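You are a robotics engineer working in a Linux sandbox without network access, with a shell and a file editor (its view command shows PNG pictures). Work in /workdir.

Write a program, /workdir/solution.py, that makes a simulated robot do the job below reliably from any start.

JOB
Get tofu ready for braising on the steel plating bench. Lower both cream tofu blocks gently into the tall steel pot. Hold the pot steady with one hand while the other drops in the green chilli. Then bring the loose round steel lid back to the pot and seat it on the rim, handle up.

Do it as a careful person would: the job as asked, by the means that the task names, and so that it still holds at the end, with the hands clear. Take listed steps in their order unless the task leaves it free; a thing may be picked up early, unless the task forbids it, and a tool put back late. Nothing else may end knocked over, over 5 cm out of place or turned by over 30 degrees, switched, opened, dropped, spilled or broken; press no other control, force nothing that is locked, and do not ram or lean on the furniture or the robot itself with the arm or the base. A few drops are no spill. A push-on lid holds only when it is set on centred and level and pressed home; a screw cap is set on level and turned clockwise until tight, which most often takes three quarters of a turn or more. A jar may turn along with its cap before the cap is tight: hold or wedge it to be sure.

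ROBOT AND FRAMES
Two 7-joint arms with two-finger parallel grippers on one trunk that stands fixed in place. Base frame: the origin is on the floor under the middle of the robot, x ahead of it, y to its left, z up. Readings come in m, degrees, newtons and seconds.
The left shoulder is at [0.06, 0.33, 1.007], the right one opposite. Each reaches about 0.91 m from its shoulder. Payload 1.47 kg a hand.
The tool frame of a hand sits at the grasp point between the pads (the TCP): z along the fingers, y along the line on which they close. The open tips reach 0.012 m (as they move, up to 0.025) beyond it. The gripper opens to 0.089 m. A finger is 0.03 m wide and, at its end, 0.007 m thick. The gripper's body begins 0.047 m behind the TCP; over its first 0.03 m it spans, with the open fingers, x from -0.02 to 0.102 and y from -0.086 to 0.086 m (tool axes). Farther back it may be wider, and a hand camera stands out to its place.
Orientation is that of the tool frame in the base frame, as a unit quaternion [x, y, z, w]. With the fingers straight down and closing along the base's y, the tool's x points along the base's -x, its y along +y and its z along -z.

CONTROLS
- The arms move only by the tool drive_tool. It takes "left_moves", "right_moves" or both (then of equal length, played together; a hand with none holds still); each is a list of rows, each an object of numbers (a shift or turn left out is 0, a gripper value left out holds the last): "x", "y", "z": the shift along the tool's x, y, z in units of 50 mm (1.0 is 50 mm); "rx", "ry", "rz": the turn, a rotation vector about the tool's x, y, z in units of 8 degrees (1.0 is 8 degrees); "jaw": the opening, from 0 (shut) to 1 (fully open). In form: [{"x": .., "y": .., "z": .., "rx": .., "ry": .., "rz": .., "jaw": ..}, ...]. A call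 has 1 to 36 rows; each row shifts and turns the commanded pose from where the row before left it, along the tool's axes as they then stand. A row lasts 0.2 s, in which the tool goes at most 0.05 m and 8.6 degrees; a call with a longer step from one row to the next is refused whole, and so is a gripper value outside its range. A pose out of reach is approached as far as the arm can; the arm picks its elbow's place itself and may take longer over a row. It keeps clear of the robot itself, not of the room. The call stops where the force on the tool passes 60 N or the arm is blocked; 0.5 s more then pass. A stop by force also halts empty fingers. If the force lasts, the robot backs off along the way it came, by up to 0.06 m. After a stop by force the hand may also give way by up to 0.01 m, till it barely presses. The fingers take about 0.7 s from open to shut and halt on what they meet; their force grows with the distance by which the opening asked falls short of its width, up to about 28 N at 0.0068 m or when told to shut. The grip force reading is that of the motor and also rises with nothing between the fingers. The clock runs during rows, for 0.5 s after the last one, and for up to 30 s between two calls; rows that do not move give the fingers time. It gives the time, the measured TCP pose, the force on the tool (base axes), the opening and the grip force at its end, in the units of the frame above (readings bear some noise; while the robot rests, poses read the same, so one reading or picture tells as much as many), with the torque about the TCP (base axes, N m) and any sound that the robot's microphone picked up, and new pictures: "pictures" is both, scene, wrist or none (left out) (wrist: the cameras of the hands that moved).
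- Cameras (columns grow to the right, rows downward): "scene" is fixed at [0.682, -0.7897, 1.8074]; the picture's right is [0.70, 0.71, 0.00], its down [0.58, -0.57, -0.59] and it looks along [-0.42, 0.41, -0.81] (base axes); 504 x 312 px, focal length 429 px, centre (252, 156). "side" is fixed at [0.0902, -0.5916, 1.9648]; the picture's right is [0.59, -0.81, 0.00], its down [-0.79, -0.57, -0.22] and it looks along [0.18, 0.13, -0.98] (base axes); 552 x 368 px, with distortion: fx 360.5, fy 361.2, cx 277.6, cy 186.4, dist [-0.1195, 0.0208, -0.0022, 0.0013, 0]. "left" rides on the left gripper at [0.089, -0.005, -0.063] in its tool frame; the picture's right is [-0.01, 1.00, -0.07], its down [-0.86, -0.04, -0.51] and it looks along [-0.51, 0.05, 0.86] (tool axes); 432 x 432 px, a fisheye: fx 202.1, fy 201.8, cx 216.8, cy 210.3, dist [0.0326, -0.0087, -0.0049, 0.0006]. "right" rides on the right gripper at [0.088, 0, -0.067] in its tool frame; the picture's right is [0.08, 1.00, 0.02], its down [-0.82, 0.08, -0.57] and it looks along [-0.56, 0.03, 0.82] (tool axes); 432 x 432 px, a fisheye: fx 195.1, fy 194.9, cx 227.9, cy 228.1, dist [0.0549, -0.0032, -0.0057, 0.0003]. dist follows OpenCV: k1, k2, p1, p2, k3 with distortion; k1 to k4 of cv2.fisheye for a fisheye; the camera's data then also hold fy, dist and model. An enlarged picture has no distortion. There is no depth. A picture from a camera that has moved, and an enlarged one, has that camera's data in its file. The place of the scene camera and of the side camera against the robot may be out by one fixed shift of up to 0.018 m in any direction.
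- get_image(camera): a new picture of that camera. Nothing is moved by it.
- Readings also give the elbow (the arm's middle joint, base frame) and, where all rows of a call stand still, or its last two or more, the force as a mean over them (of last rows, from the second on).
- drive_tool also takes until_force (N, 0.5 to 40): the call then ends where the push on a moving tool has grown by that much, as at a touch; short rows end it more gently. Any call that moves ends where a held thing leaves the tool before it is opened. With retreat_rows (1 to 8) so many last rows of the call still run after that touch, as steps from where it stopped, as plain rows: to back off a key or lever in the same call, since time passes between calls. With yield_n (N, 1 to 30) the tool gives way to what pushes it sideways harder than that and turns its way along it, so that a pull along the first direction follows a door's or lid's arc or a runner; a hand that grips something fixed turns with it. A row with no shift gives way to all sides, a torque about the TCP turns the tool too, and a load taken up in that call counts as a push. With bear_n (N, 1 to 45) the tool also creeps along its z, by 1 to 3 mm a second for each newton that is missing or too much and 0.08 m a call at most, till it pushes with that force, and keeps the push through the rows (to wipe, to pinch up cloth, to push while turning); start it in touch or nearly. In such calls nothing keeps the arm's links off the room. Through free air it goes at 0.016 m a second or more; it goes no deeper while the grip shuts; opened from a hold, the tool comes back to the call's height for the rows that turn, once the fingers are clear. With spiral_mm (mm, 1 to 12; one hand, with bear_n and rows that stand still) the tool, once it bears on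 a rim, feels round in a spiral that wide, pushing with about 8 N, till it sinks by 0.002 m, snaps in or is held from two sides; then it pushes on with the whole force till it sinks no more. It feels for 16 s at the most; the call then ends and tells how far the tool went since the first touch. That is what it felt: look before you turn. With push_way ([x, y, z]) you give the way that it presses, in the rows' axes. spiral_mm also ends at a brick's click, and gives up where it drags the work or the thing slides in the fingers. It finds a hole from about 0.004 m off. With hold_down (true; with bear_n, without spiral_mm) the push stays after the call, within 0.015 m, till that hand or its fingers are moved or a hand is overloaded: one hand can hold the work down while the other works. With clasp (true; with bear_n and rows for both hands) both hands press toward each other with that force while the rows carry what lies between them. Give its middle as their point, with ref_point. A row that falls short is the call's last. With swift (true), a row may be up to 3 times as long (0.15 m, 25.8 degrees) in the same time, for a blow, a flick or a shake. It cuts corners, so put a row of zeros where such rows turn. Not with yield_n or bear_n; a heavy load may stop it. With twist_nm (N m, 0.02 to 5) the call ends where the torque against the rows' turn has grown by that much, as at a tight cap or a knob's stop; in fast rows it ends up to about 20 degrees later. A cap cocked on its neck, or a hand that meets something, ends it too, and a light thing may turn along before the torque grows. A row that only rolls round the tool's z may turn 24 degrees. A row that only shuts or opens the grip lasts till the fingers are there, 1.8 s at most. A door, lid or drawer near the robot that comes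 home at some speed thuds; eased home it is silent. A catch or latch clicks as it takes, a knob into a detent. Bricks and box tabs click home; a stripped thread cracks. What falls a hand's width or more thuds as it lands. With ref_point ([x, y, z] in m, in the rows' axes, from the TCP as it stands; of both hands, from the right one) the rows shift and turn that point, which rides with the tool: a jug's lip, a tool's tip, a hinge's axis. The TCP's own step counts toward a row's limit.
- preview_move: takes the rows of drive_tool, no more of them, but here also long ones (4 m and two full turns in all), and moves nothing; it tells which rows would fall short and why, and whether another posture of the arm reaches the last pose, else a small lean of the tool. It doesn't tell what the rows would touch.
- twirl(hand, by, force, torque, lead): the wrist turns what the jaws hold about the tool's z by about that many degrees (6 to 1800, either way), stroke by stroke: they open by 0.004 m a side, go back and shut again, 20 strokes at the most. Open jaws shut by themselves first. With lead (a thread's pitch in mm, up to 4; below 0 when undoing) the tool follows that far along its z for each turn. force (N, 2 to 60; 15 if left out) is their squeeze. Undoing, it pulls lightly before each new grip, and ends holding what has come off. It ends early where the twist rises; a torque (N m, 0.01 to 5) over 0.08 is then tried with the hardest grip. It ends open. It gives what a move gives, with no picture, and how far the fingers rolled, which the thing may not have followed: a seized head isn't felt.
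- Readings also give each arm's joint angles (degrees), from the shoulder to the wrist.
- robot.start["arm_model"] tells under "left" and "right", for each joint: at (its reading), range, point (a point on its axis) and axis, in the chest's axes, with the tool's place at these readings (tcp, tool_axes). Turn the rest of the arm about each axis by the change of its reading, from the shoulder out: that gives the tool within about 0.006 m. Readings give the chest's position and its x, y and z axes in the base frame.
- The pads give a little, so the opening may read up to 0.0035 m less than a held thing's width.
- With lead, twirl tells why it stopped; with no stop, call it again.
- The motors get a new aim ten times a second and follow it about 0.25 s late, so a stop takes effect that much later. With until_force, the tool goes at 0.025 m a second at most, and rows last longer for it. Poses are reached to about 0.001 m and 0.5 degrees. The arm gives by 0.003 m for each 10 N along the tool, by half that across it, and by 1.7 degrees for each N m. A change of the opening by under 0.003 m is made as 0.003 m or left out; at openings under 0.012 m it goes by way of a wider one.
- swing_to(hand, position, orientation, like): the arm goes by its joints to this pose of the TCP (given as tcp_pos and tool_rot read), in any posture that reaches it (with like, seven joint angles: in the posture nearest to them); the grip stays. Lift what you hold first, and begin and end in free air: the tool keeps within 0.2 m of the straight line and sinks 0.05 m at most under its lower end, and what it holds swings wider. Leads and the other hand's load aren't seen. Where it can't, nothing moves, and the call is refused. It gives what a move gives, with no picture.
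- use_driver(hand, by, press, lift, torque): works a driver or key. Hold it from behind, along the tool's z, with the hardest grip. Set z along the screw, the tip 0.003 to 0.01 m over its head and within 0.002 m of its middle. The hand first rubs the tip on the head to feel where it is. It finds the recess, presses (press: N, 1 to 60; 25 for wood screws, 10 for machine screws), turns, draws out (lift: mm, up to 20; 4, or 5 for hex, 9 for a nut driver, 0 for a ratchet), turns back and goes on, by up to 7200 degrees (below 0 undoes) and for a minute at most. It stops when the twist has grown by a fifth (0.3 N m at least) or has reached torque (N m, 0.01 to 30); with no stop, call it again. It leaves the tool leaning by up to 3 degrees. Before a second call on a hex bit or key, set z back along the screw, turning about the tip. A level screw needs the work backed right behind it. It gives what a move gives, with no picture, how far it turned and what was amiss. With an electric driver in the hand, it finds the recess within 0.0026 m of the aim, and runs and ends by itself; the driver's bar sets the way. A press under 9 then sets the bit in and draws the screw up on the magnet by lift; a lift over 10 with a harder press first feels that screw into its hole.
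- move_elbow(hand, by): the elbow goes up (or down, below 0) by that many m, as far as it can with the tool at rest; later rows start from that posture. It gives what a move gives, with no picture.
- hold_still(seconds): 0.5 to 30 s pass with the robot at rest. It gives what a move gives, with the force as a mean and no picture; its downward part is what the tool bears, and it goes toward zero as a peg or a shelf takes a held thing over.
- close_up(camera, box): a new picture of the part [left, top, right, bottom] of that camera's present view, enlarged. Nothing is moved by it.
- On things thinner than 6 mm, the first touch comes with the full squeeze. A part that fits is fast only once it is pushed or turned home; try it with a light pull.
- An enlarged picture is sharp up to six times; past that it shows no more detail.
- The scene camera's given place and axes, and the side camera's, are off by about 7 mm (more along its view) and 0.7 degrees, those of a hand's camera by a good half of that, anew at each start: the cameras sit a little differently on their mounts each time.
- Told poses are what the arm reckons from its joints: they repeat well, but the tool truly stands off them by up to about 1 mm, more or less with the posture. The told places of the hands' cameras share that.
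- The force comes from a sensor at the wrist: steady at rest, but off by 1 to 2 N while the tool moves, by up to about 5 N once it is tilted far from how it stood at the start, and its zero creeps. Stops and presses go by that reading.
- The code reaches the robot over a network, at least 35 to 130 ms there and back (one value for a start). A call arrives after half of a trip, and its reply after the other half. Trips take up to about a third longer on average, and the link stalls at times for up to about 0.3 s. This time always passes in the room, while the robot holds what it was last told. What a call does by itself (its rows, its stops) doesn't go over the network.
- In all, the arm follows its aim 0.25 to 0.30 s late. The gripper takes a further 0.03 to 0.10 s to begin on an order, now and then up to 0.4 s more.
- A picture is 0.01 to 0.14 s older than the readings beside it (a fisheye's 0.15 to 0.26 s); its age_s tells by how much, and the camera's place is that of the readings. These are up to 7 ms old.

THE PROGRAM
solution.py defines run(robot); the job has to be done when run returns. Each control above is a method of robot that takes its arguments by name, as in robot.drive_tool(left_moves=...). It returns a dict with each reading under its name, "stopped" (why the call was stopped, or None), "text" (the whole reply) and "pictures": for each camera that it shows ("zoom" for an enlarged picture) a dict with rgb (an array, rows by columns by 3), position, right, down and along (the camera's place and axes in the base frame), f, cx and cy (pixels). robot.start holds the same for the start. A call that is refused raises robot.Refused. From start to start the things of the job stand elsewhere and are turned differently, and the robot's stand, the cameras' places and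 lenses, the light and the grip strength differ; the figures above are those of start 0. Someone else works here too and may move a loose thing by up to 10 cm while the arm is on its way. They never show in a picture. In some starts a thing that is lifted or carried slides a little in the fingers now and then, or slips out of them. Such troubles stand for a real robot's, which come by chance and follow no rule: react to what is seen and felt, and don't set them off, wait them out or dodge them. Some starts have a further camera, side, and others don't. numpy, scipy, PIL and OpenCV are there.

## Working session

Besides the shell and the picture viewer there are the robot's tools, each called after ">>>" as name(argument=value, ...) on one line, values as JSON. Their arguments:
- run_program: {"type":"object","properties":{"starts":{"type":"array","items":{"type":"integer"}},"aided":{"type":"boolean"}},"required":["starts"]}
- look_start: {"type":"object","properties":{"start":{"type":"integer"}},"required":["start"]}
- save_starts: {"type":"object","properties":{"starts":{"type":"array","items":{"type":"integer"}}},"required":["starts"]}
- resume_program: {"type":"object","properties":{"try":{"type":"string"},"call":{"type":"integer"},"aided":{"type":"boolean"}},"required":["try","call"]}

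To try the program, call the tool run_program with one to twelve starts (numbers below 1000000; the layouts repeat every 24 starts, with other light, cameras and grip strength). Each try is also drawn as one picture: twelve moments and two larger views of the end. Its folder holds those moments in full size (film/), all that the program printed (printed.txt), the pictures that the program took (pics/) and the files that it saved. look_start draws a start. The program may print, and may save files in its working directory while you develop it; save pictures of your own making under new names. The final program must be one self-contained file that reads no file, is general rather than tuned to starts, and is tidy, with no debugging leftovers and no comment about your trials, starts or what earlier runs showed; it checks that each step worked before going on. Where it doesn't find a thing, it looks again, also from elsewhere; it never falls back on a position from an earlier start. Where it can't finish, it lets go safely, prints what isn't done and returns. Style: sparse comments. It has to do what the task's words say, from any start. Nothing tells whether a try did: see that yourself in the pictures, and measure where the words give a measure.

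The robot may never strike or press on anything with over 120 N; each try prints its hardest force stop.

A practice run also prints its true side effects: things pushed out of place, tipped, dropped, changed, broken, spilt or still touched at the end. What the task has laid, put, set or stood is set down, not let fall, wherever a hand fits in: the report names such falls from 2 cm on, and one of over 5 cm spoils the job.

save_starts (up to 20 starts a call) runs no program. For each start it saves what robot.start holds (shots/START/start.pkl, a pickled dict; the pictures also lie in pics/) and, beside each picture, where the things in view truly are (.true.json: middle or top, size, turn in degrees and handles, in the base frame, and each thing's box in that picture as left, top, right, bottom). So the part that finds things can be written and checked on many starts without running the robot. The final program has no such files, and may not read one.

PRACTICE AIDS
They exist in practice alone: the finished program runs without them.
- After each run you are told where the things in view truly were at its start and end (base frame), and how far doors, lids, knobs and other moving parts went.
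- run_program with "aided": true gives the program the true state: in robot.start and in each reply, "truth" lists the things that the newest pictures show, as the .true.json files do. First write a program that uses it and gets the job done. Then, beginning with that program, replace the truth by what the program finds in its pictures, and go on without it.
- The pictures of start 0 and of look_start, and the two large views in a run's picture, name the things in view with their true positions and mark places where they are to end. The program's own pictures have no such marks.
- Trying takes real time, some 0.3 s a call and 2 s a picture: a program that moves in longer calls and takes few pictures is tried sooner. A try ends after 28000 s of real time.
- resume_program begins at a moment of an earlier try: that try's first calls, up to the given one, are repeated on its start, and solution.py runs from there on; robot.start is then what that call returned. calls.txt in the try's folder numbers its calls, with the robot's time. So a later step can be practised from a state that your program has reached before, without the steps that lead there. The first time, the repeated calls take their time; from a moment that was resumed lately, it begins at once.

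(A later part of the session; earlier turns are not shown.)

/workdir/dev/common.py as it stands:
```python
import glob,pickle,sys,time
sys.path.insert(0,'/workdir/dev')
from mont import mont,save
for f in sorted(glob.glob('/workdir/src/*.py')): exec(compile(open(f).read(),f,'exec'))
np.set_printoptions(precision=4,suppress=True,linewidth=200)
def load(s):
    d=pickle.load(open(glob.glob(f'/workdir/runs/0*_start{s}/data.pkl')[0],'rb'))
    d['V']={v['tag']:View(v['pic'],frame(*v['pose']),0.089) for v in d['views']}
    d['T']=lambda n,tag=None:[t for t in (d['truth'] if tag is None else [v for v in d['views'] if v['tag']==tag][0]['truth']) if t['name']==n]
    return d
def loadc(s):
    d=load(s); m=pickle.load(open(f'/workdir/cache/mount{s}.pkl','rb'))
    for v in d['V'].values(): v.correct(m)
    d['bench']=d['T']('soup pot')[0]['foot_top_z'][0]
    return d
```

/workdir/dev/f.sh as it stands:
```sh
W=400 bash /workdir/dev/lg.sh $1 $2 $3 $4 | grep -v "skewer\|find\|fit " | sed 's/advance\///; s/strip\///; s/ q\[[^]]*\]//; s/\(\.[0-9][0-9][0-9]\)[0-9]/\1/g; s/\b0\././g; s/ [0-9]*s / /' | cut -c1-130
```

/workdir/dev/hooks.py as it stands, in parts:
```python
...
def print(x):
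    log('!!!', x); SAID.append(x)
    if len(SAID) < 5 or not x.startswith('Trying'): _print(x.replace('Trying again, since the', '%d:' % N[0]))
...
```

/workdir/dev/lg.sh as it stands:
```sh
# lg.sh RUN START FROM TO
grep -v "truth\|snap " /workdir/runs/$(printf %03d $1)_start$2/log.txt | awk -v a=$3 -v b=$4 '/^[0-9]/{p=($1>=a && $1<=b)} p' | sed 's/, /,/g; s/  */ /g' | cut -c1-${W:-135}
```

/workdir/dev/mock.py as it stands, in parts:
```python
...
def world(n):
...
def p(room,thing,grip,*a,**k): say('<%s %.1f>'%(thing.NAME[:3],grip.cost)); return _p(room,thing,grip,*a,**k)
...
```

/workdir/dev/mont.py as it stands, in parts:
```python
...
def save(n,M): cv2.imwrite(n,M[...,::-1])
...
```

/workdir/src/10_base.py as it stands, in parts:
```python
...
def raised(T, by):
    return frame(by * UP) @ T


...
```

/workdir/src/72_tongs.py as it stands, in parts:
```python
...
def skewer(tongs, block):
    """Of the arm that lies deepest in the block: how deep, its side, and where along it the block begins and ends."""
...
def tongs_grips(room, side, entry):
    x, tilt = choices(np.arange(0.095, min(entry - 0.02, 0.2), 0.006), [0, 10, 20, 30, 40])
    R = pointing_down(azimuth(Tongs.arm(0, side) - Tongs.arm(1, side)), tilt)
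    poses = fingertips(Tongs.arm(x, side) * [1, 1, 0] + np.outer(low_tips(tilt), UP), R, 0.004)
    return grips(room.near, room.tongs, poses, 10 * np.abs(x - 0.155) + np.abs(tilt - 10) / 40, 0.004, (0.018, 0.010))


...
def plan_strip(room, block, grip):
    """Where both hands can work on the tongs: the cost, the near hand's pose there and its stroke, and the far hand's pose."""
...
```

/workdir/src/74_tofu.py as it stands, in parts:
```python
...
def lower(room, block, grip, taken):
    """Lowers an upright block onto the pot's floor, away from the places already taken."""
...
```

>>> run_program(starts=[412,413,414,415,416,417,418,419,420,421,422,423])

```text
start 412: the program ran to its end; ended at 230 s after 121 calls; force stops 0; side effects: none; picture: runs/156_start412/film.png
truly, at the start (base frame, m): tofu block middle [0.57, -0.334, 0.831]; soup pot middle [0.427, -0.388, 0.906], turned -39.0 degrees; tofu block middle [0.657, -0.239, 0.832]; chilli middle [0.671, -0.092, 0.826], turned -168.0 degrees; pot lid middle [0.208, -0.606, 0.836], turned -66.0 degrees
truly, at the end (base frame, m): tofu block middle [0.57, -0.334, 0.831]; soup pot middle [0.427, -0.388, 0.906], turned -39.0 degrees; tofu block middle [0.657, -0.239, 0.832]; chilli middle [0.671, -0.092, 0.826], turned -168.0 degrees; pot lid middle [0.208, -0.606, 0.836], turned -66.0 degrees
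truly, parts that move: induction plate heat dial turns from 210 (shut) to 0 (open) degrees: 210 at the start, 210 to 210 on the way, 210 at the end; rice cooker lid latch turns from 0 (shut) to 20 (open) degrees: -0 at the start, -0 to -0 on the way, -0 at the end
Stopped, since the tofu block is nowhere to be seen. Not done: both tofu blocks into the pot; the chilli into the held pot; the lid onto the pot.

start 413: the program ran to its end; ended at 547 s after 272 calls; force stops 0; side effects: none; picture: runs/156_start413/film.png
truly, at the start (base frame, m): tofu block middle [0.546, -0.352, 0.826]; soup pot middle [0.402, -0.486, 0.901], turned -34.0 degrees; tofu block middle [0.642, -0.262, 0.826]; chilli middle [0.44, -0.276, 0.821], turned 25.0 degrees; pot lid middle [0.114, -0.615, 0.831], turned 137.0 degrees
truly, at the end (base frame, m): tofu block middle [0.413, -0.457, 0.851]; soup pot middle [0.402, -0.486, 0.901], turned -33.0 degrees; tofu block middle [0.392, -0.519, 0.851]; chilli middle [0.404, -0.481, 0.888], turned 121.0 degrees; pot lid middle [0.405, -0.49, 1.011], turned -30.0 degrees
truly, parts that move: induction plate heat dial turns from 210 (shut) to 0 (open) degrees: 210 at the start, 210 to 210 on the way, 210 at the end; microwave time dial turns from 0 (shut) to 330 (open) degrees: 0 at the start, 0 to 0 on the way, 0 at the end

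start 414: the program ran to its end; ended at 444 s after 230 calls; force stops 0; side effects: none; picture: runs/156_start414/film.png
truly, at the start (base frame, m): tofu block middle [0.576, -0.309, 0.83]; soup pot middle [0.415, -0.459, 0.905], turned 151.0 degrees; tofu block middle [0.667, -0.217, 0.83]; chilli middle [0.747, -0.196, 0.825], turned -11.0 degrees; pot lid middle [0.114, -0.646, 0.835], turned -147.0 degrees
truly, at the end (base frame, m): tofu block middle [0.389, -0.476, 0.855]; soup pot middle [0.416, -0.459, 0.905], turned 151.0 degrees; tofu block middle [0.445, -0.441, 0.855]; chilli middle [0.416, -0.451, 0.83], turned -64.0 degrees; pot lid middle [0.418, -0.46, 1.015], turned 150.0 degrees
truly, parts that move: induction plate heat dial turns from 210 (shut) to 0 (open) degrees: 210 at the start, 210 to 210 on the way, 210 at the end; microwave time dial turns from 0 (shut) to 330 (open) degrees: 0 at the start, 0 to 0 on the way, 0 at the end

start 415: the program ran to its end; ended at 556 s after 285 calls; force stops 0; side effects: none; picture: runs/156_start415/film.png
truly, at the start (base frame, m): tofu block middle [0.542, -0.369, 0.842]; soup pot middle [0.334, -0.494, 0.917], turned 123.0 degrees; tofu block middle [0.641, -0.286, 0.842]; chilli middle [0.598, -0.373, 0.837], turned 133.0 degrees; pot lid middle [0.09, -0.712, 0.847], turned -46.0 degrees
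truly, at the end (base frame, m): tofu block middle [0.314, -0.548, 0.867]; soup pot middle [0.289, -0.571, 0.917], turned 123.0 degrees; tofu block middle [0.263, -0.593, 0.867]; chilli middle [0.314, -0.578, 0.885], turned -64.0 degrees; pot lid middle [0.291, -0.572, 1.027], turned 120.0 degrees
truly, parts that move: induction plate heat dial turns from 210 (shut) to 0 (open) degrees: 210 at the start, 210 to 210 on the way, 210 at the end; rice cooker lid latch turns from 0 (shut) to 20 (open) degrees: -0 at the start, -0 to -0 on the way, -0 at the end

start 416: the program ran to its end; ended at 593 s after 317 calls; force stops 0; side effects: none; picture: runs/156_start416/film.png
truly, at the start (base frame, m): tofu block middle [0.547, -0.304, 0.835]; soup pot middle [0.452, -0.454, 0.91], turned 123.0 degrees; tofu block middle [0.632, -0.207, 0.836]; chilli middle [0.573, -0.16, 0.83], turned 24.0 degrees; pot lid middle [0.146, -0.641, 0.84], turned -106.0 degrees
truly, at the end (base frame, m): tofu block middle [0.483, -0.439, 0.86]; soup pot middle [0.452, -0.454, 0.91], turned 121.0 degrees; tofu block middle [0.422, -0.469, 0.86]; chilli middle [0.445, -0.448, 0.835], turned 128.0 degrees; pot lid middle [0.452, -0.452, 1.02], turned 120.0 degrees
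truly, parts that move: induction plate heat dial turns from 210 (shut) to 0 (open) degrees: 210 at the start, 210 to 210 on the way, 210 at the end; microwave time dial turns from 0 (shut) to 330 (open) degrees: 0 at the start, 0 to 0 on the way, 0 at the end

start 417: the program ran to its end; ended at 620 s after 334 calls; force stops 0; side effects: none; picture: runs/156_start417/film.png
truly, at the start (base frame, m): tofu block middle [0.519, -0.336, 0.827]; soup pot middle [0.409, -0.483, 0.902], turned 29.0 degrees; tofu block middle [0.611, -0.24, 0.827]; chilli middle [0.524, -0.222, 0.822], turned -56.0 degrees; pot lid middle [0.102, -0.614, 0.832], turned 131.0 degrees
truly, at the end (base frame, m): tofu block middle [0.373, -0.425, 0.852]; soup pot middle [0.36, -0.46, 0.902], turned 30.0 degrees; tofu block middle [0.348, -0.493, 0.852]; chilli middle [0.362, -0.467, 0.827], turned 150.0 degrees; pot lid middle [0.358, -0.461, 1.012], turned -150.0 degrees
truly, parts that move: induction plate heat dial turns from 210 (shut) to 0 (open) degrees: 210 at the start, 210 to 210 on the way, 210 at the end
303: right hand lost what it held.

start 418: the program ran to its end; ended at 506 s after 269 calls; force stops 0; side effects: none; picture: runs/156_start418/film.png
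truly, at the start (base frame, m): tofu block middle [0.533, -0.396, 0.828]; soup pot middle [0.418, -0.536, 0.903], turned 128.0 degrees; tofu block middle [0.633, -0.31, 0.828]; chilli middle [0.514, -0.474, 0.823], turned -63.0 degrees; pot lid middle [0.157, -0.61, 0.833], turned -172.0 degrees
truly, at the end (base frame, m): tofu block middle [0.449, -0.52, 0.853]; soup pot middle [0.419, -0.536, 0.903], turned 128.0 degrees; tofu block middle [0.391, -0.551, 0.853]; chilli middle [0.427, -0.561, 0.827], turned -152.0 degrees; pot lid middle [0.42, -0.536, 1.013], turned 129.0 degrees
truly, parts that move: induction plate heat dial turns from 210 (shut) to 0 (open) degrees: 210 at the start, 210 to 210 on the way, 210 at the end

start 419: the program ran to its end; ended at 1132 s after 677 calls; force stops 0; side effects: none; picture: runs/156_start419/film.png
truly, at the start (base frame, m): tofu block middle [0.403, 0.486, 0.832]; soup pot middle [0.568, 0.412, 0.907], turned 22.0 degrees; tofu block middle [0.32, 0.586, 0.832]; chilli middle [0.216, 0.6, 0.827], turned -34.0 degrees; pot lid middle [0.72, -0.048, 0.837], turned -79.0 degrees
truly, at the end (base frame, m): tofu block middle [0.585, 0.442, 0.857]; soup pot middle [0.567, 0.412, 0.907], turned 22.0 degrees; tofu block middle [0.549, 0.382, 0.857]; chilli middle [0.578, 0.412, 0.887], turned 88.0 degrees; pot lid middle [0.568, 0.413, 1.017], turned 19.0 degrees
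truly, parts that move: induction plate heat dial turns from 210 (shut) to 0 (open) degrees: 210 at the start, 210 to 210 on the way, 210 at the end; rice cooker lid latch turns from 0 (shut) to 20 (open) degrees: -0 at the start, -0 to -0 on the way, -0 at the end; microwave time dial turns from 0 (shut) to 330 (open) degrees: 0 at the start, 0 to 0 on the way, 0 at the end; microwave start button slides from 0 (shut) to 2 (open) mm: -0 at the start, -0 to -0 on the way, -0 at the end

start 420: the program ran to its end; ended at 772 s after 372 calls; force stops 0; side effects: none; picture: runs/156_start420/film.png
truly, at the start (base frame, m): tofu block middle [0.508, -0.412, 0.844]; soup pot middle [0.401, -0.507, 0.919], turned -47.0 degrees; tofu block middle [0.612, -0.324, 0.845]; chilli middle [0.673, -0.225, 0.839], turned -160.0 degrees; pot lid middle [0.1, -0.675, 0.849], turned -179.0 degrees
truly, at the end (base frame, m): tofu block middle [0.431, -0.491, 0.869]; soup pot middle [0.401, -0.507, 0.919], turned -47.0 degrees; tofu block middle [0.374, -0.522, 0.869]; chilli middle [0.406, -0.508, 0.842], turned 114.0 degrees; pot lid middle [0.403, -0.507, 1.029], turned -50.0 degrees
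truly, parts that move: induction plate heat dial turns from 210 (shut) to 0 (open) degrees: 210 at the start, 210 to 210 on the way, 210 at the end; microwave time dial turns from 0 (shut) to 330 (open) degrees: 0 at the start, 0 to 0 on the way, 0 at the end
129: right hand lost what it held.
135:re is no room to work on the tofu.
139:re is no room to work on the tofu.
233: right hand lost what it held.

start 421: the program ran to its end; ended at 534 s after 279 calls; force stops 0; side effects: none; picture: runs/156_start421/film.png
truly, at the start (base frame, m): tofu block middle [0.549, -0.29, 0.831]; soup pot middle [0.422, -0.47, 0.906], turned -57.0 degrees; tofu block middle [0.632, -0.193, 0.832]; chilli middle [0.596, -0.1, 0.826], turned 159.0 degrees; pot lid middle [0.188, -0.627, 0.836], turned -142.0 degrees
truly, at the end (base frame, m): tofu block middle [0.452, -0.454, 0.856]; soup pot middle [0.422, -0.47, 0.906], turned -57.0 degrees; tofu block middle [0.394, -0.486, 0.856]; chilli middle [0.427, -0.47, 0.896], turned 33.0 degrees; pot lid middle [0.423, -0.469, 1.016], turned -60.0 degrees
truly, parts that move: induction plate heat dial turns from 210 (shut) to 0 (open) degrees: 210 at the start, 210 to 210 on the way, 210 at the end

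start 422: the program ran to its end; ended at 596 s after 295 calls; force stops 0; side effects: none; picture: runs/156_start422/film.png
truly, at the start (base frame, m): tofu block middle [0.565, -0.299, 0.827]; soup pot middle [0.384, -0.392, 0.902], turned -111.0 degrees; tofu block middle [0.648, -0.2, 0.829]; chilli middle [0.588, -0.092, 0.822], turned -142.0 degrees; pot lid middle [0.12, -0.682, 0.832], turned 57.0 degrees
truly, at the end (base frame, m): tofu block middle [0.39, -0.356, 0.853]; soup pot middle [0.384, -0.392, 0.902], turned -111.0 degrees; tofu block middle [0.377, -0.426, 0.853]; chilli middle [0.399, -0.389, 0.863], turned 12.0 degrees; pot lid middle [0.385, -0.393, 1.012], turned 70.0 degrees
truly, parts that move: induction plate heat dial turns from 210 (shut) to 0 (open) degrees: 210 at the start, 210 to 210 on the way, 210 at the end; microwave time dial turns from 0 (shut) to 330 (open) degrees: 0.2 at the start, 0.2 to 0.2 on the way, 0.2 at the end; rice cooker lid latch turns from 0 (shut) to 20 (open) degrees: -0 at the start, -0 to -0 on the way, -0 at the end

start 423: the program ran to its end; ended at 512 s after 275 calls; force stops 0; side effects: none; picture: runs/156_start423/film.png
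truly, at the start (base frame, m): tofu block middle [0.532, -0.344, 0.83]; soup pot middle [0.464, -0.538, 0.905], turned 147.0 degrees; tofu block middle [0.624, -0.252, 0.83]; chilli middle [0.535, -0.226, 0.825], turned 175.0 degrees; pot lid middle [0.003, -0.708, 0.835], turned 132.0 degrees
truly, at the end (base frame, m): tofu block middle [0.49, -0.52, 0.856]; soup pot middle [0.463, -0.537, 0.905], turned 147.0 degrees; tofu block middle [0.437, -0.554, 0.856]; chilli middle [0.457, -0.532, 0.829], turned 121.0 degrees; pot lid middle [0.463, -0.537, 1.015], turned 150.0 degrees
truly, parts that move: induction plate heat dial turns from 210 (shut) to 0 (open) degrees: 210 at the start, 210 to 210 on the way, 210 at the end; microwave time dial turns from 0 (shut) to 330 (open) degrees: 0 at the start, 0 to 0 on the way, 0 at the end; fan switch turns from 0 (shut) to 34 (open) degrees: -0 at the start, -0 to -0 on the way, -0 at the end; rice cooker lid latch turns from 0 (shut) to 20 (open) degrees: -0 at the start, -0 to -0 on the way, -0 at the end
```

```bash
cd /workdir; grep -v "^[0-9]" runs/156_start412/log.txt | sed 's/\(\.[0-9][0-9][0-9]\)[0-9]/\1/g; s/\b0\././g; s/ \+/ /g; s/take_stock\///' | cut -c1-190 | head -70
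```

```text
 snap 0 sweep
 snap 1 sweep
 snap 2 sweep
 snap 3 sweep
 snap 4 sweep
 mount [ 7.18 -.93 -20.92 .29 .16 -.32]
 find tongs [ .882 -.155 .823] y204 =1.15 | [ .971 -.105 .823] y351 =.50
 find tofu block [ .572 -.331 .823] y138 h30 =.74 | [ .657 -.236 .823] y138 h30 =.60 | [ .069 -.615 .823] y48 h48 =.53
 snap 5 seek/inspect/look
 find tofu block [ .568 -.333 .823] y138 h30 =1.25
 find tofu block [ .572 -.331 .823] y138 h30 =.74 | [ .657 -.236 .823] y138 h30 =.60 | [ .069 -.615 .823] y48 h48 =.53
 snap 6 seek/inspect/look
 find tofu block [ .666 -.248 .823] y51 h68 =.39
 snap 7 seek/inspect/look
 find tofu block [ .084 -.582 .823] y48 h48 =.46 | [ .045 -.624 .823] y48 h68 =.40
 snap 8 seek/inspect/look
 find tofu block [ .122 -.528 .823] y53 h48 =.43 | [ .098 -.512 .823] y-0 h30 =.40
 snap 9 seek/leads/look
 find tofu block [ .571 -.331 .823] y138 h30 =.84 | [ .657 -.236 .823] y139 h30 =.70 | [ .412 -.234 .823] y45 h48 =.44
 snap 10 seek/inspect/look
 find tofu block [ .375 -.229 .823] y138 h30 =.47
 snap 11 seek/leads/look
 find tofu block [ .620 -.301 .823] y141 h68 =.70 | [ .568 -.334 .823] y139 h30 =.65 | [ .570 -.367 .823] y51 h68 =.56
 snap 12 seek/inspect/look
 find tofu block [ .589 -.337 .823] y50 h68 =.65 | [ .625 -.277 .823] y138 h30 =.23
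 snap 13 seek/inspect/look
 find tofu block [ .198 -.532 .823] y138 h30 =.18
 snap 14 seek/leads/look
 find tofu block [ .568 -.331 .823] y138 h30 =.77 | [ .445 -.187 .823] y47 h30 =.66 | [ .657 -.236 .823] y139 h30 =.63
 snap 15 seek/inspect/look
 find tofu block [ .426 -.199 .823] y47 h48 =.42 | [ .451 -.170 .823] y47 h68 =.34 | [ .457 -.224 .823] y48 h30 =.09
 snap 16 seek/leads/look
 find tofu block [ .436 -.292 .823] y83 h68 =.66 | [ .654 -.235 .823] y140 h30 =.59 | [ .386 -.222 .823] y48 h48 =.54
 snap 17 seek/inspect/look
 find tofu block [ .426 -.311 .823] y13 h68 =.28
 snap 18 seek/leads/look
 find tofu block [ .108 -.617 .823] y47 h68 =.81 | [ .120 -.566 .823] y-0 h68 =.68 | [ .076 -.652 .823] y48 h68 =.67
 snap 19 seek/inspect/look
 find tofu block [ .092 -.584 .823] y48 h48 =.42 | [ .074 -.606 .823] y48 h68 =.39 | [ .115 -.615 .823] y48 h30 =.10
 snap 20 seek/inspect/look
 find tofu block [ .126 -.534 .823] y47 h48 =.50
 snap 21 seek/leads/look
 find tofu block [ .479 -.025 .823] y142 h48 =.47 | [ .274 -.127 .823] y49 h48 =.45 | [.216 .212 .823] y90 h48 =.40
 snap 22 seek/inspect/look
 find tofu block [.446 .005 .823] y47 h68 =.26
 snap 23 seek/inspect/look
 find tofu block [ .273 -.154 .823] y141 h30 =.29
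 snap 24 seek/leads/look
 find tofu block [-.053 -.827 .823] y47 h30 =.75 | [-.025 -.810 .823] y136 h68 =.71 | [ .034 -.957 .823] y56 h68 =.58
 snap 25 seek/inspect/look
 find tofu block [-.021 -.840 .823] y138 h48 =.38 | [-.063 -.854 .823] y138 h30 =.26
 snap 26 seek/inspect/look
 find tofu block [-.041 -.835 .823] y138 h48 =.30 | [-.023 -.783 .823] y138 h30 =.25
!!! Stopped, since the tofu block is nowhere to be seen. Not done: both tofu blocks into the pot; the chilli into the held pot; the lid onto the pot.
cpu 71.14415661
```

```bash
cd /workdir; sed -n '/^class Block/,/^class Chilli/p' src/30_things.py; ls dev/*.py | tr '\n' ' '
```

```text
class Block(Thing):
    NAME, SURE, WEIGHT = "tofu block", 0.8, 0.95
    FLAT, ON_EDGE, ON_END = (0.068, 0.048, 0.030), (0.068, 0.030, 0.048), (0.048, 0.030, 0.068)
    size: tuple = FLAT

    def kinds(self):
        return [replace(self, size=size) for size in (self.FLAT, self.ON_EDGE, self.ON_END)]

    def outline(self):
        x, y, z = self.size
        return rectangle(x / 2, y / 2, z)

    def patches(self):
        x, y, z = self.size
        inside = np.vstack([rectangle(x / 2 - d, y / 2 - d, z) for d in (0.007, 0.012)])
        return [(CREAM, 0.4, inside), (CREAM, -0.3, rectangle(x / 2 + 0.02, y / 2 + 0.02, z / 2)), (BUSY, -0.6, inside)]

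    def shape(self, q):
        x, y, z = self.size
        return box_distance(q, [-x / 2, -y / 2, 0], [x / 2, y / 2, z])


class Chilli(Thing):
dev/bmap.py dev/common.py dev/e1.py dev/e10.py dev/e11.py dev/e12.py dev/e2.py dev/e3.py dev/e4.py dev/e5.py dev/e6.py dev/e7.py dev/e8.py dev/e9.py dev/e_.py dev/ed.py dev/hooks.py dev/kin0.py dev/lib0.py dev/mock.py dev/mont.py dev/moved.py dev/outline.py dev/row.py dev/rows.py dev/rr.py dev/show.py dev/showd.py dev/sn.py dev/strips.py dev/summ.py dev/t_.py dev/t_21.py dev/t_226.py dev/t_247.py dev/t_251.py dev/t_401.py dev/t_b.py dev/t_b2.py dev/t_c401.py dev/t_cal.py dev/t_close.py dev/t_col.py dev/t_find.py dev/t_free.py dev/t_g.py dev/t_green.py dev/t_guess.py dev/t_h.py dev/t_h2.py dev/t_in.py dev/t_kin.py dev/t_ortho.py dev/t_pl.py dev/t_prof.py dev/t_s.py dev/t_sizes.py dev/t_tongs.py dev/t_tongs2.py dev/t_tongs3.py dev/t_track.py dev/t_v.py dev/t_x.py dev/tmp_a.py dev/world.py dev/x_402.py dev/x_a.py dev/x_all.py dev/x_b.py dev/x_deep.py dev/x_el.py dev/x_p.py dev/x_peek.py dev/x_pull.py dev/x_rec.py dev/x_res.py dev/x_strip.py dev/x_t.py dev/x_u.py dev/x_v.py dev/x_v68.py dev/x_var.py dev/xa.py dev/xb.py dev/xc.py dev/xlib.py 
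```

```bash
cd /workdir; sed -n '/^def calibrate/,$p' src/20_view.py; sed -n '/^def matches/,/^def calibrate/p' src/20_view.py | head -30; grep -H "mount" runs/1[235][068]_start*/log.txt | sed 's/runs\///; s/_start/:/; s/\/log.txt: *mount//; s/ \+/ /g' | awk '{gsub(/\[|\]/," "); printf "%s %d,%d,%d | ", $1,$2,$3,$4}'; python3 - <<'E'
import pickle,numpy as np
from PIL import Image
R=pickle.load(open('/workdir/runs/156_start412/rec.pkl','rb'))
o=Image.new('RGB',(432*3,432))
for k,(n,z) in enumerate([(5,1),(6,1),(9,1)]): o.paste(Image.fromarray(R['snaps'][n]['pics'][z]['rgb']).resize((432,432)),(432*k,0))
o.save('/workdir/v/a.png')
E
```

```text
def calibrate(views, depth=None):
    """The error of a hand camera's mount, from features that several views share. depth fixes its part along the tool."""
    sift = cv2.SIFT_create(contrastThreshold=0.012)
    found = []
    for view in views:
        grey = cv2.cvtColor(view.rgb, cv2.COLOR_RGB2GRAY)
        keys, marks = sift.detectAndCompute(grey, (view.clear * 255).astype(np.uint8))
        if len(keys) > 10:
            pixels = np.array([k.pt for k in keys]) - 0.25
            found.append((view, view.bearings(pixels) @ view.told[1].T @ view.tool[:3, :3], marks))
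    pairs = []
    for (a, rays_a, marks_a), (b, rays_b, marks_b) in itertools.combinations(found, 2):
        matches = cv2.BFMatcher().knnMatch(marks_a, marks_b, k=2)
        good = [(m.queryIdx, m.trainIdx) for m, n in matches if m.distance < 0.78 * n.distance]
        if good and norm(a.told[0] - b.told[0]) > 0.05:
            i, j = np.array(good).T
            pairs.append((a, b, rays_a[i], rays_b[j]))

    def misses(mount):
        Q = turn(mount[3:])
        out = []
        for a, b, rays_a, rays_b in pairs:
            A, B = a.tool[:3, :3], b.tool[:3, :3]
            u, v = rays_a @ (A @ Q).T, rays_b @ (B @ Q).T
            base = unit(b.told[0] - a.told[0] + (B - A) @ mount[:3])
            across = np.cross(u, base)
            out.append((across * v).sum(1) / np.hypot(norm(across), norm(np.cross(v, base))))
        return np.concatenate(out)

    known, error = np.array([0, 0, depth or 0, 0, 0, 0]), np.zeros(6)
    spread = np.array([0.004, 0.004, 0.004 * (depth is None), 0.008, 0.008, 0.008])
    for scale in (0.012, 0.005, 0.002) if pairs else ():
        keep = np.abs(misses(known + spread * error)) < 4 * scale
        error = optimize.least_squares(lambda e: np.r_[misses(known + spread * e)[keep] / scale, e], error, loss="cauchy").x
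    return known + spread * error

120:264 -2,2,4 | 120:264 -2,2,4 | 120:265 2,3,1 | 120:265 4,2,2 | 120:265 3,2,0 | 120:266 1,3,-5 | 120:266 -2,4,0 | 120:268 4,-3,1 | 120:268 7,-2,-2 | 120:268 6,-3,-3 | 120:269 6,0,-9 | 120:269 5,0,-10 | 120:270 11,0,-7 | 120:270 11,1,-7 | 120:272 0,0,4 | 120:272 1,1,4 | 120:273 2,-2,4 | 120:273 1,-1,10 | 120:273 0,-2,7 | 120:275 1,0,-3 | 120:275 -1,0,0 | 120:276 -1,0,7 | 120:276 0,1,8 | 120:277 5,-3,-3 | 120:277 5,-2,-3 | 120:283 0,0,2 | 120:283 0,0,1 | 128:273 0,-2,6 | 128:273 3,-2,-1 | 128:284 1,3,1 | 128:284 1,3,1 | 128:285 3,1,2 | 128:285 3,1,2 | 128:286 3,-2,1 | 128:286 3,-2,1 | 128:287 2,1,-2 | 128:287 2,1,-4 | 128:288 -1,0,4 | 128:288 0,0,-1 | 128:289 0,1,1 | 128:289 0,2,0 | 128:290 -2,-2,0 | 128:290 -3,-2,4 | 128:290 -1,-3,-8 | 128:291 2,0,3 | 128:291 2,-1,3 | 128:292 0,0,-1 | 128:292 0,0,-2 | 128:293 1,7,5 | 128:293 0,6,4 | 128:293 0,6,6 | 138:300 0,-1,-1 | 138:300 0,-1,-1 | 138:305 0,3,0 | 138:305 0,2,0 | 138:306 -1,4,1 | 138:306 -1,4,0 | 138:310 0,6,2 | 138:310 0,6,1 | 138:311 -1,4,-4 | 138:311 -2,4,-4 | 138:312 0,3,1 | 138:312 2,3,-4 | 138:313 4,1,-4 | 138:313 4,1,-6 | 138:315 0,0,2 | 138:315 1,0,-3 | 156:412 7,0,-20 | 156:413 5,2,-4 | 156:413 4,2,-3 | 156:414 2,1,9 | 156:414 2,2,9 | 156:415 -1,1,2 | 156:415 -1,0,0 | 156:415 -1,0,1 | 156:416 -2,1,2 | 156:416 -2,1,1 | 156:417 2,0,-7 | 156:417 3,1,-4 | 156:417 5,1,-11 | 156:418 0,0,0 | 156:418 0,0,0 | 156:419 2,-3,-8 | 156:419 -2,-3,0 | 156:419 0,-2,-4 | 156:419 -3,-2,1 | 156:420 1,3,3 | 156:420 1,3,2 | 156:421 0,0,1 | 156:421 0,0,1 | 156:422 2,3,-1 | 156:422 1,3,-1 | 156:423 0,-2,2 | 156:423 0,-2,2 | 
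```

View /workdir/v/a.png

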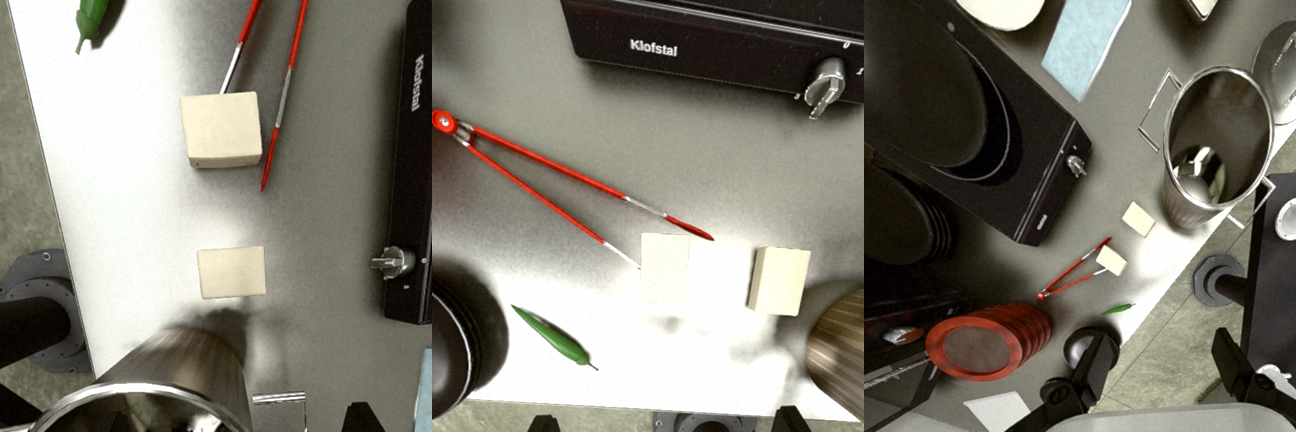

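```bash
cd /workdir; grep -n "lookouts(\|\.look(\|inspect(" src/*.py | cut -c1-170; for s in 419 420; do echo == $s; grep "^[0-9]\|!!!" runs/156_start$s/log.txt | awk '{split($3,a,"/"); k=a[1]"/"a[2]; if ($1=="!!!") printf "[%s] ", $0; else if (k!=p) {printf "%s:%s ", $1, k; p=k}}' | sed 's/advance\///g' | cut -c1-2600; echo; done
```

```text
src/60_room.py:40:    def lookouts(self, target, above, yaw, tilt, arm=None):
src/60_room.py:63:        poses = few(self.lookouts(target, above, yaw, 15, arm), 16, "look from")[::3]
src/60_room.py:97:            poses = self.lookouts(target, 0.46, azimuth(target - self.near.chain.shoulder) + yaw, tilt)
src/60_room.py:158:    def inspect(self, thing, yaw):
src/60_room.py:159:        return self.look(thing.middle, 0.39 if self.near.held else 0.32 if self.cover(thing) else 0.44, 0.17, yaw)
src/60_room.py:167:            views = self.inspect(thing, ways[len(wides) % 3])
src/60_room.py:182:                yield from self.sightings(thing, self.look(place, 0.42, 0.31)[1:], place, 0.28, 4)[:2]
src/60_room.py:192:                pair = self.inspect(guess, azimuth(guess.foot - self.near.chain.shoulder) + next(self.sides))
src/72_tongs.py:349:            room.spot(block, room.look(block.foot, 0.36, 0.2, arm=far)[1:], 0.16)
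== 419
1:park/swing 2:sweep/swing 22:take_stock/seek 173:take_stock/locate 179:sweep/swing 199:take_stock/seek 330:take_stock/locate 334:sweep/swing 354:take_stock/seek 459:take_stock/locate 463:measure/touch_bench 470:locate 474:rearrange 486:locate 495:rearrange 508:locate 512:lower 529:landed_in_pot/locate 536:locate 540:rearrange 553:locate 557:rearrange 571:locate 575:lower 592:landed_in_pot/locate 601:locate/inspect 605:pick/travel 609:pick/move 610:pick/feel 611:pick/squeeze 617:lift/move 618:hold_pot/locate 622:hold_pot/travel 626:hold_pot/feel 627:hold_pot/jaw 628:drop_in/travel 629:drop_in/feel 630:drop_in/let_go 632:drop_in/withdraw 635:landed_in_pot/locate 642:locate/inspect 646:pick/travel 651:pick/move 652:pick/feel 653:pick/jaw 654:lift/move 655:seat_lid/travel 659:seat_lid/locate 663:seat_lid/travel 667:seat_lid/feel 671:seat_lid/let_go 673:locate/inspect 677:swing/ 

== 420
1:park/swing 2:sweep/swing 22:take_stock/seek 38:take_stock/locate 42:measure/touch_bench 49:locate 53:rearrange 69:locate 73:rearrange 87:locate 91:lower 110:landed_in_pot/locate 117:locate 121:strip [!!! Trying again, since the right hand lost what it held.] 130:recovering/clear_hands 132:locate [!!! Trying again, since there is no room to work on the tofu.] [!!! Trying again, since there is no room to work on the tofu.] 144:strip 201:locate 209:rearrange 222:locate 226:rearrange [!!! Trying again, since the right hand lost what it held.] 234:recovering/clear_hands 236:locate 240:rearrange 255:locate 259:lower 276:landed_in_pot/locate 283:restore/locate 288:locate/inspect 292:pick/travel 296:pick/move 297:pick/feel 298:pick/squeeze 316:lift/move 317:hold_pot/locate 321:hold_pot/travel 326:hold_pot/feel 327:hold_pot/jaw 328:drop_in/travel 329:drop_in/feel 330:drop_in/let_go 332:drop_in/withdraw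 336:landed_in_pot/locate 343:locate/inspect 348:pick/travel 352:pick/move 353:pick/feel 354:pick/jaw 355:lift/move 356:seat_lid/travel 360:seat_lid/feel 365:seat_lid/let_go 367:locate/inspect 372:swing/ 
```

```bash
cd /workdir; grep -v "^[0-9]" runs/156_start419/log.txt | sed 's/\(\.[0-9][0-9][0-9]\)[0-9]/\1/g; s/\b0\././g; s/ \+/ /g; s/take_stock\///; s/ \.8[0-9]* *\]/]/g; s/seek\/inspect\/look//; s/tofu block/T/; s/find //' | awk '/snap/{printf "\n%s:", $2; next} {printf "%s;", substr($0,1,75)}' | head -48; echo; bash dev/f.sh 156 420 121 146; grep -A14 "^132 " runs/156_start420/log.txt | grep "find\|skewer" | cut -c1-200; grep -A14 "^140 " runs/156_start420/log.txt | grep "find\|skewer" | cut -c1-200
```

```text
0:
1:
2:
3:
4: mount [ 2.94 -3.15 -8.83 .5 -.02 .02]; tongs [.248 .726] y320 =1.01 | [.02 .094] y215 =.31; T [ .939 -.095] y124 h48 =.61 | [ .812 -.181] y130 h30 =.53 | [.913 .101] ;
5: T [ .915 -.126] y142 h68 =.56 | [ .955 -.095] y170 h30 =.21 | [ .965 -.056;
6: T [ .840 -.142] y39 h48 =.37;
7: T [.911 .106] y134 h68 =.55;
8: T [.659 .588] y39 h48 =.71 | [.669 .487] y130 h68 =.51 | [.366 .300] y128 ;
9: T [.696 .608] y38 h68 =.42;
10: T [.672 .487] y44 h68 =.36;
11: T [.403 .491] y39 h30 =.89 | [.556 .021] y131 h48 =.71 | [.342 .280] y130 ;
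12: T [.406 .484] y40 h30 =.63;
13: T [.549 .011] y129 h48 =.38;
14: T [.665 .573] y39 h48 =.71 | [.804 .492] y127 h48 =.69 | [.359 .554] y42 h;
15: T ;
16: T [.499 .473] y128 h68 =.67 | [.081 .622] y130 h48 =.53 | [.566 .922] y46 ;
17: T [.473 .433] y157 h68 =.39;
18: T [.043 .627] y130 h48 =.37;
19: T [.553 .317] y74 h68 =.78 | [ .693 -.041] y100 h48 =.57 | [.463 .101] y13;
20: T [.569 .342] y-6 h68 =.28 | [.515 .278] y138 h48 =.24;
21: T [ .688 -.033] y24 h68 =.19 | [ .706 -.062] y108 h48 =.17;
22: T [.323 .583] y42 h30 =.74 | [.360 .550] y43 h30 =.61 | [.291 .622] y41 h4;
23: T [.320 .590] y42 h30 =.69;
24: T [.323 .586] y42 h30 =1.05; T [ .939 -.095] y124 h48 =.61 | [ .812 -.181] y130 h30 =.53 | [.913 .101] ;
25: T [ .916 -.127] y142 h68 =.54 | [ .955 -.095] y173 h30 =.18;
26: T [ .841 -.142] y39 h48 =.34;
27: T [.914 .102] y138 h30 =.58;
28: T [.659 .589] y39 h48 =.75 | [.675 .489] y129 h48 =.53 | [.423 .819] y39 h;
29: T [.696 .608] y36 h68 =.43;
30: T [.687 .478] y128 h30 =.39;
31: T [.554 .023] y130 h48 =.78 | [.483 .110] y130 h48 =.68 | [.343 .280] y130;
32: T [ .553 -.000] y128 h68 =.36;
33: T [.482 .093] y129 h48 =.38;
34: T [.321 .165] y42 h30 =.64 | [.665 .573] y39 h48 =.63 | [.360 .554] y41 h4;
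35: T [.299 .165] y129 h68 =.23;
36: T [.395 .496] y33 h30 =.57 | [.389 .527] y37 h68 =.57 | [.097 .558] y-0 h4;
37: T [.403 .489] y40 h30 =.83; chilli [.214 .599] y326 =1.32 | [.878 .295] y130 =.89 | [1.030 .167] y131 ;
38: chilli [.217 .601] y326 =1.89; lid [.027 .761] y88 =.38 | [ .719 -.047] y100 =.31 | [.095 .742] y91 =.31;
39: lid [-.003 .735] y100 =.13;
40: lid [ .722 -.051] y100 =.73;
41: pot [.570 .410] y22 =.68 | [.474 .529] y129 =.25; fit tongs [.250 .725] y321 =.80 d [ 1.7 -.6 . ] s1.000; fit T [.323 .586] y43 h30 =.24 d [ .1 -.4 . ] s1.000; T [.247 .571] y150 h68 =.59 | [.212 .581] y148 h30 =.52 | [.429 .476] y40 ; fit T [.405 .483] y39 h30 =.23 d [ 2.1 -5.7 . ] s1.000; T [.484 .609] y146 h30 =.34 | [.429 .476] y40 h68 =.28 | [.334 .575] y42 h; fit T [.318 .589] y42 h30 =.26 d [-4.7 3. . ] s1.000;
42:
43:
44:
45:
46: mount [-2.85 -3.48 .81 .57 .02 -.08]; tongs [.25 .725] y320 =1.00 | [-.018 .062] y220 =.53; T [ .936 -.090] y125 h68 =.67 | [ .813 -.18] y130 h30 =.64 | [ .795 -.139];

121 pick/travel r[.688,-.34,.918] F[-.1,-.1,-.4] g22.0/.2 
125 pick/move r[.687,-.340,.893] F[-.1,.1,-.2] g22.0/.1 
126 pick/feel/move r[.688,-.339,.860] F[-.2,.1,.4] g22.0/.1 
127 pick/jaw r[.688,-.339,.860] F[.7,.4,.1] g4.0/25.8 
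128 lift/move r[.688,-.339,.905] F[-.6,.1,-2.5] g4.0/25.9 
129 travel r[.678,-.337,.945] F[-.4,.1,-.1] g0.0/22.5 the held thing left the tool
!!! Trying again,since the right hand lost what it held.
130 recovering/clear_hands/let_go/jaw r[.678,-.338,.945] F[-.4,.2,.1] g4.0/.1 
131 recovering/clear_hands/let_go/move r[.677,-.337,1.058] F[.0,-.4,-.2] g4.0/.0 
132 locate/inspect/look/travel r[.536,-.345,1.064] F[-.2,.2,-.1] g4.0/.0 
!!! Trying again,since there is no room to work on the tofu.
136 locate/inspect/look/travel r[.552,-.339,1.063] F[-.5,.0,.1] g4.0/.0 
!!! Trying again,since there is no room to work on the tofu.
140 locate/inspect/look/travel r[.553,-.339,1.063] F[-.6,-.3,-.3] g4.0/.1 
144 pick/travel r[.698,-.339,.920] F[-1.0,-.3,-.2] g22.0/.1 
   find tofu block [ 0.6189 -0.3206  0.8292] y130 h30 =1.17 | [ 0.7254 -0.3814  0.8292] y15 h48 =0.55 | [ 0.6685 -0.3552  0.8292] y3 h68 =0.47
   find tongs [ 0.8203 -0.34    0.8292] y188 =1.74
   skewer [ 0.0138 -1.      0.17    0.214 ]
   skewer [ 0.0138 -1.      0.17    0.214 ]
   skewer [ 0.0138 -1.      0.17    0.214 ]
   skewer [ 0.0138 -1.      0.17    0.214 ]
   skewer [ 0.0138 -1.      0.17    0.214 ]
   skewer [ 0.0138 -1.      0.17    0.214 ]
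   skewer [ 0.0138 -1.      0.17    0.214 ]
   skewer [ 0.0138 -1.      0.17    0.214 ]
   skewer [ 0.0138 -1.      0.17    0.214 ]
   find tofu block [ 0.6192 -0.3204  0.8292] y129 h30 =1.08 | [ 0.7264 -0.3811  0.8292] y16 h48 =0.47 | [ 0.6967 -0.403   0.8292] y15 h30 =0.36
   find tongs [ 0.821  -0.3402  0.8292] y188 =1.77
   skewer [ 0.0134 -1.      0.17    0.214 ]
   skewer [ 0.0134 -1.      0.17    0.214 ]
   skewer [ 0.0134 -1.      0.17    0.214 ]
   skewer [ 0.0134 -1.      0.17    0.214 ]
   skewer [ 0.0134 -1.      0.17    0.214 ]
```

```bash
cd /workdir; cat > dev/t_420.py <<'E'
import mock
from mock import *
from PIL import Image
R=pickle.load(open('/workdir/runs/156_start420/rec.pkl','rb')); R2=pickle.load(open('/workdir/runs/156_start419/rec.pkl','rb'))
k=[i for i,s in enumerate(R['snaps']) if 'strip/pick' in s['where']]; print(k)
o=Image.new('RGB',(380*4,380))
for j,(r,n) in enumerate([(R,k[0]+2),(R2,12),(R2,23),(R2,24)]): o.paste(Image.fromarray(r['snaps'][n]['pics'][1]['rgb']).resize((380,380)),(380*j,0))
o.save('/workdir/v/a.png')
room=world(12); s=R['snaps'][k[0]+2]; vars(room.bench).update(R['bench']); room.height=s['height']; room.blocks=[]
for n,d in s['things']:
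    t=getattr(common,n)(**d)
    if n=='Block': room.blocks.append(t)
    else: setattr(room,n.lower(),t)
b=room.blocks[0]; _,side,entry,_=skewer(room.tongs,b); print(room.tongs,b,side,entry)
gs=list(itertools.islice(tongs_grips(room,side,entry),6)); print([round(g.cost,1) for g in gs])
for g in gs[:3]: p=plan_strip(room,b,g); print(p and p[0])
E
cd dev; python3 t_420.py
```

```text
[20, 24]
Tongs(foot=array([ 0.8203, -0.34  ,  0.8292]), yaw=np.float64(-171.69704839826915), scale=np.float64(1.0)) Block(foot=array([ 0.6189, -0.3206,  0.8292]), yaw=np.float64(-49.72729987192868), scale=np.float64(1.0), size=(0.068, 0.048, 0.03)) -1 0.1700000000000001
[np.float64(0.4), np.float64(0.4), np.float64(0.5), np.float64(0.5), np.float64(0.5), np.float64(0.6)]
4.895036576795642
5.266151729813327
7.182345824295397
```

View /workdir/v/a.png

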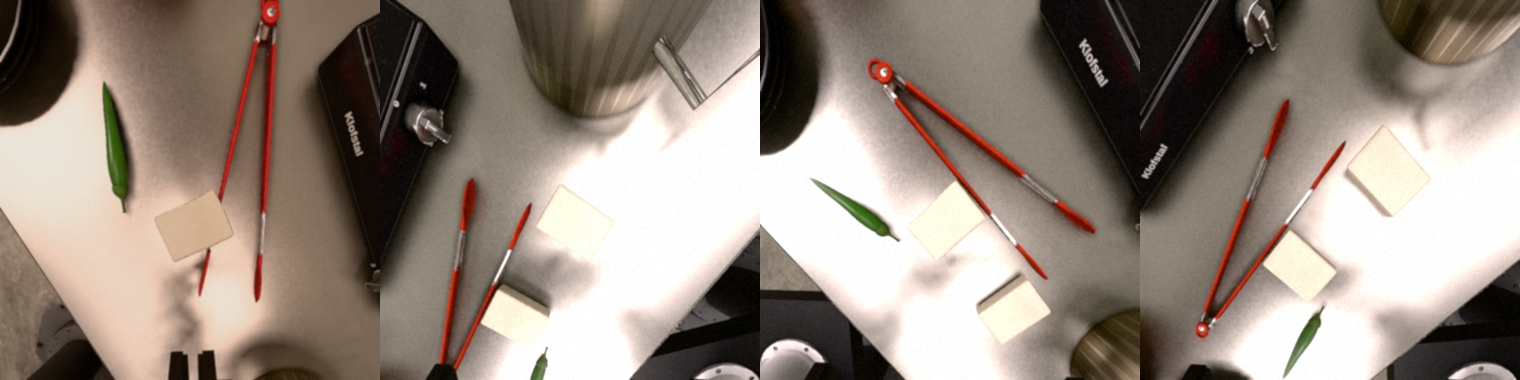

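```bash
cd /workdir/dev; cat >> t_420.py <<'E'
s0=R['snaps'][k[0]]; room.near.failed.append(raised(s0['tool'],-0.06))
for g in itertools.islice(tongs_grips(room,side,entry),14):
    t=time.time(); p=plan_strip(room,b,g); h=inv(room.tongs.pose)@g.pose; print(round(g.cost,2),'x%.3f tilt%.0f'%(h[0,3],np.degrees(np.arcsin(h[2,0]))),g.opening,p and round(p[0],1),'%.1fs'%(time.time()-t))
E
python3 t_420.py | tail -14
```

```text
0.56 x0.125 tilt0 0.022 None 0.5s
0.61 x0.119 tilt0 0.022 None 0.5s
0.67 x0.113 tilt0 0.022 None 0.5s
0.67 x0.121 tilt20 0.022 4.8 0.5s
0.73 x0.115 tilt20 0.022 7.2 1.6s
0.78 x0.127 tilt20 0.022 4.5 0.5s
0.79 x0.109 tilt20 0.022 None 1.3s
0.84 x0.131 tilt0 0.022 None 0.5s
0.85 x0.103 tilt20 0.022 None 0.5s
0.89 x0.107 tilt0 0.022 None 0.5s
0.98 x0.119 tilt30 0.022 7.2 1.5s
1.04 x0.113 tilt30 0.022 None 1.3s
1.08 x0.125 tilt30 0.022 4.8 0.5s
1.1 x0.107 tilt30 0.022 None 0.5s
```

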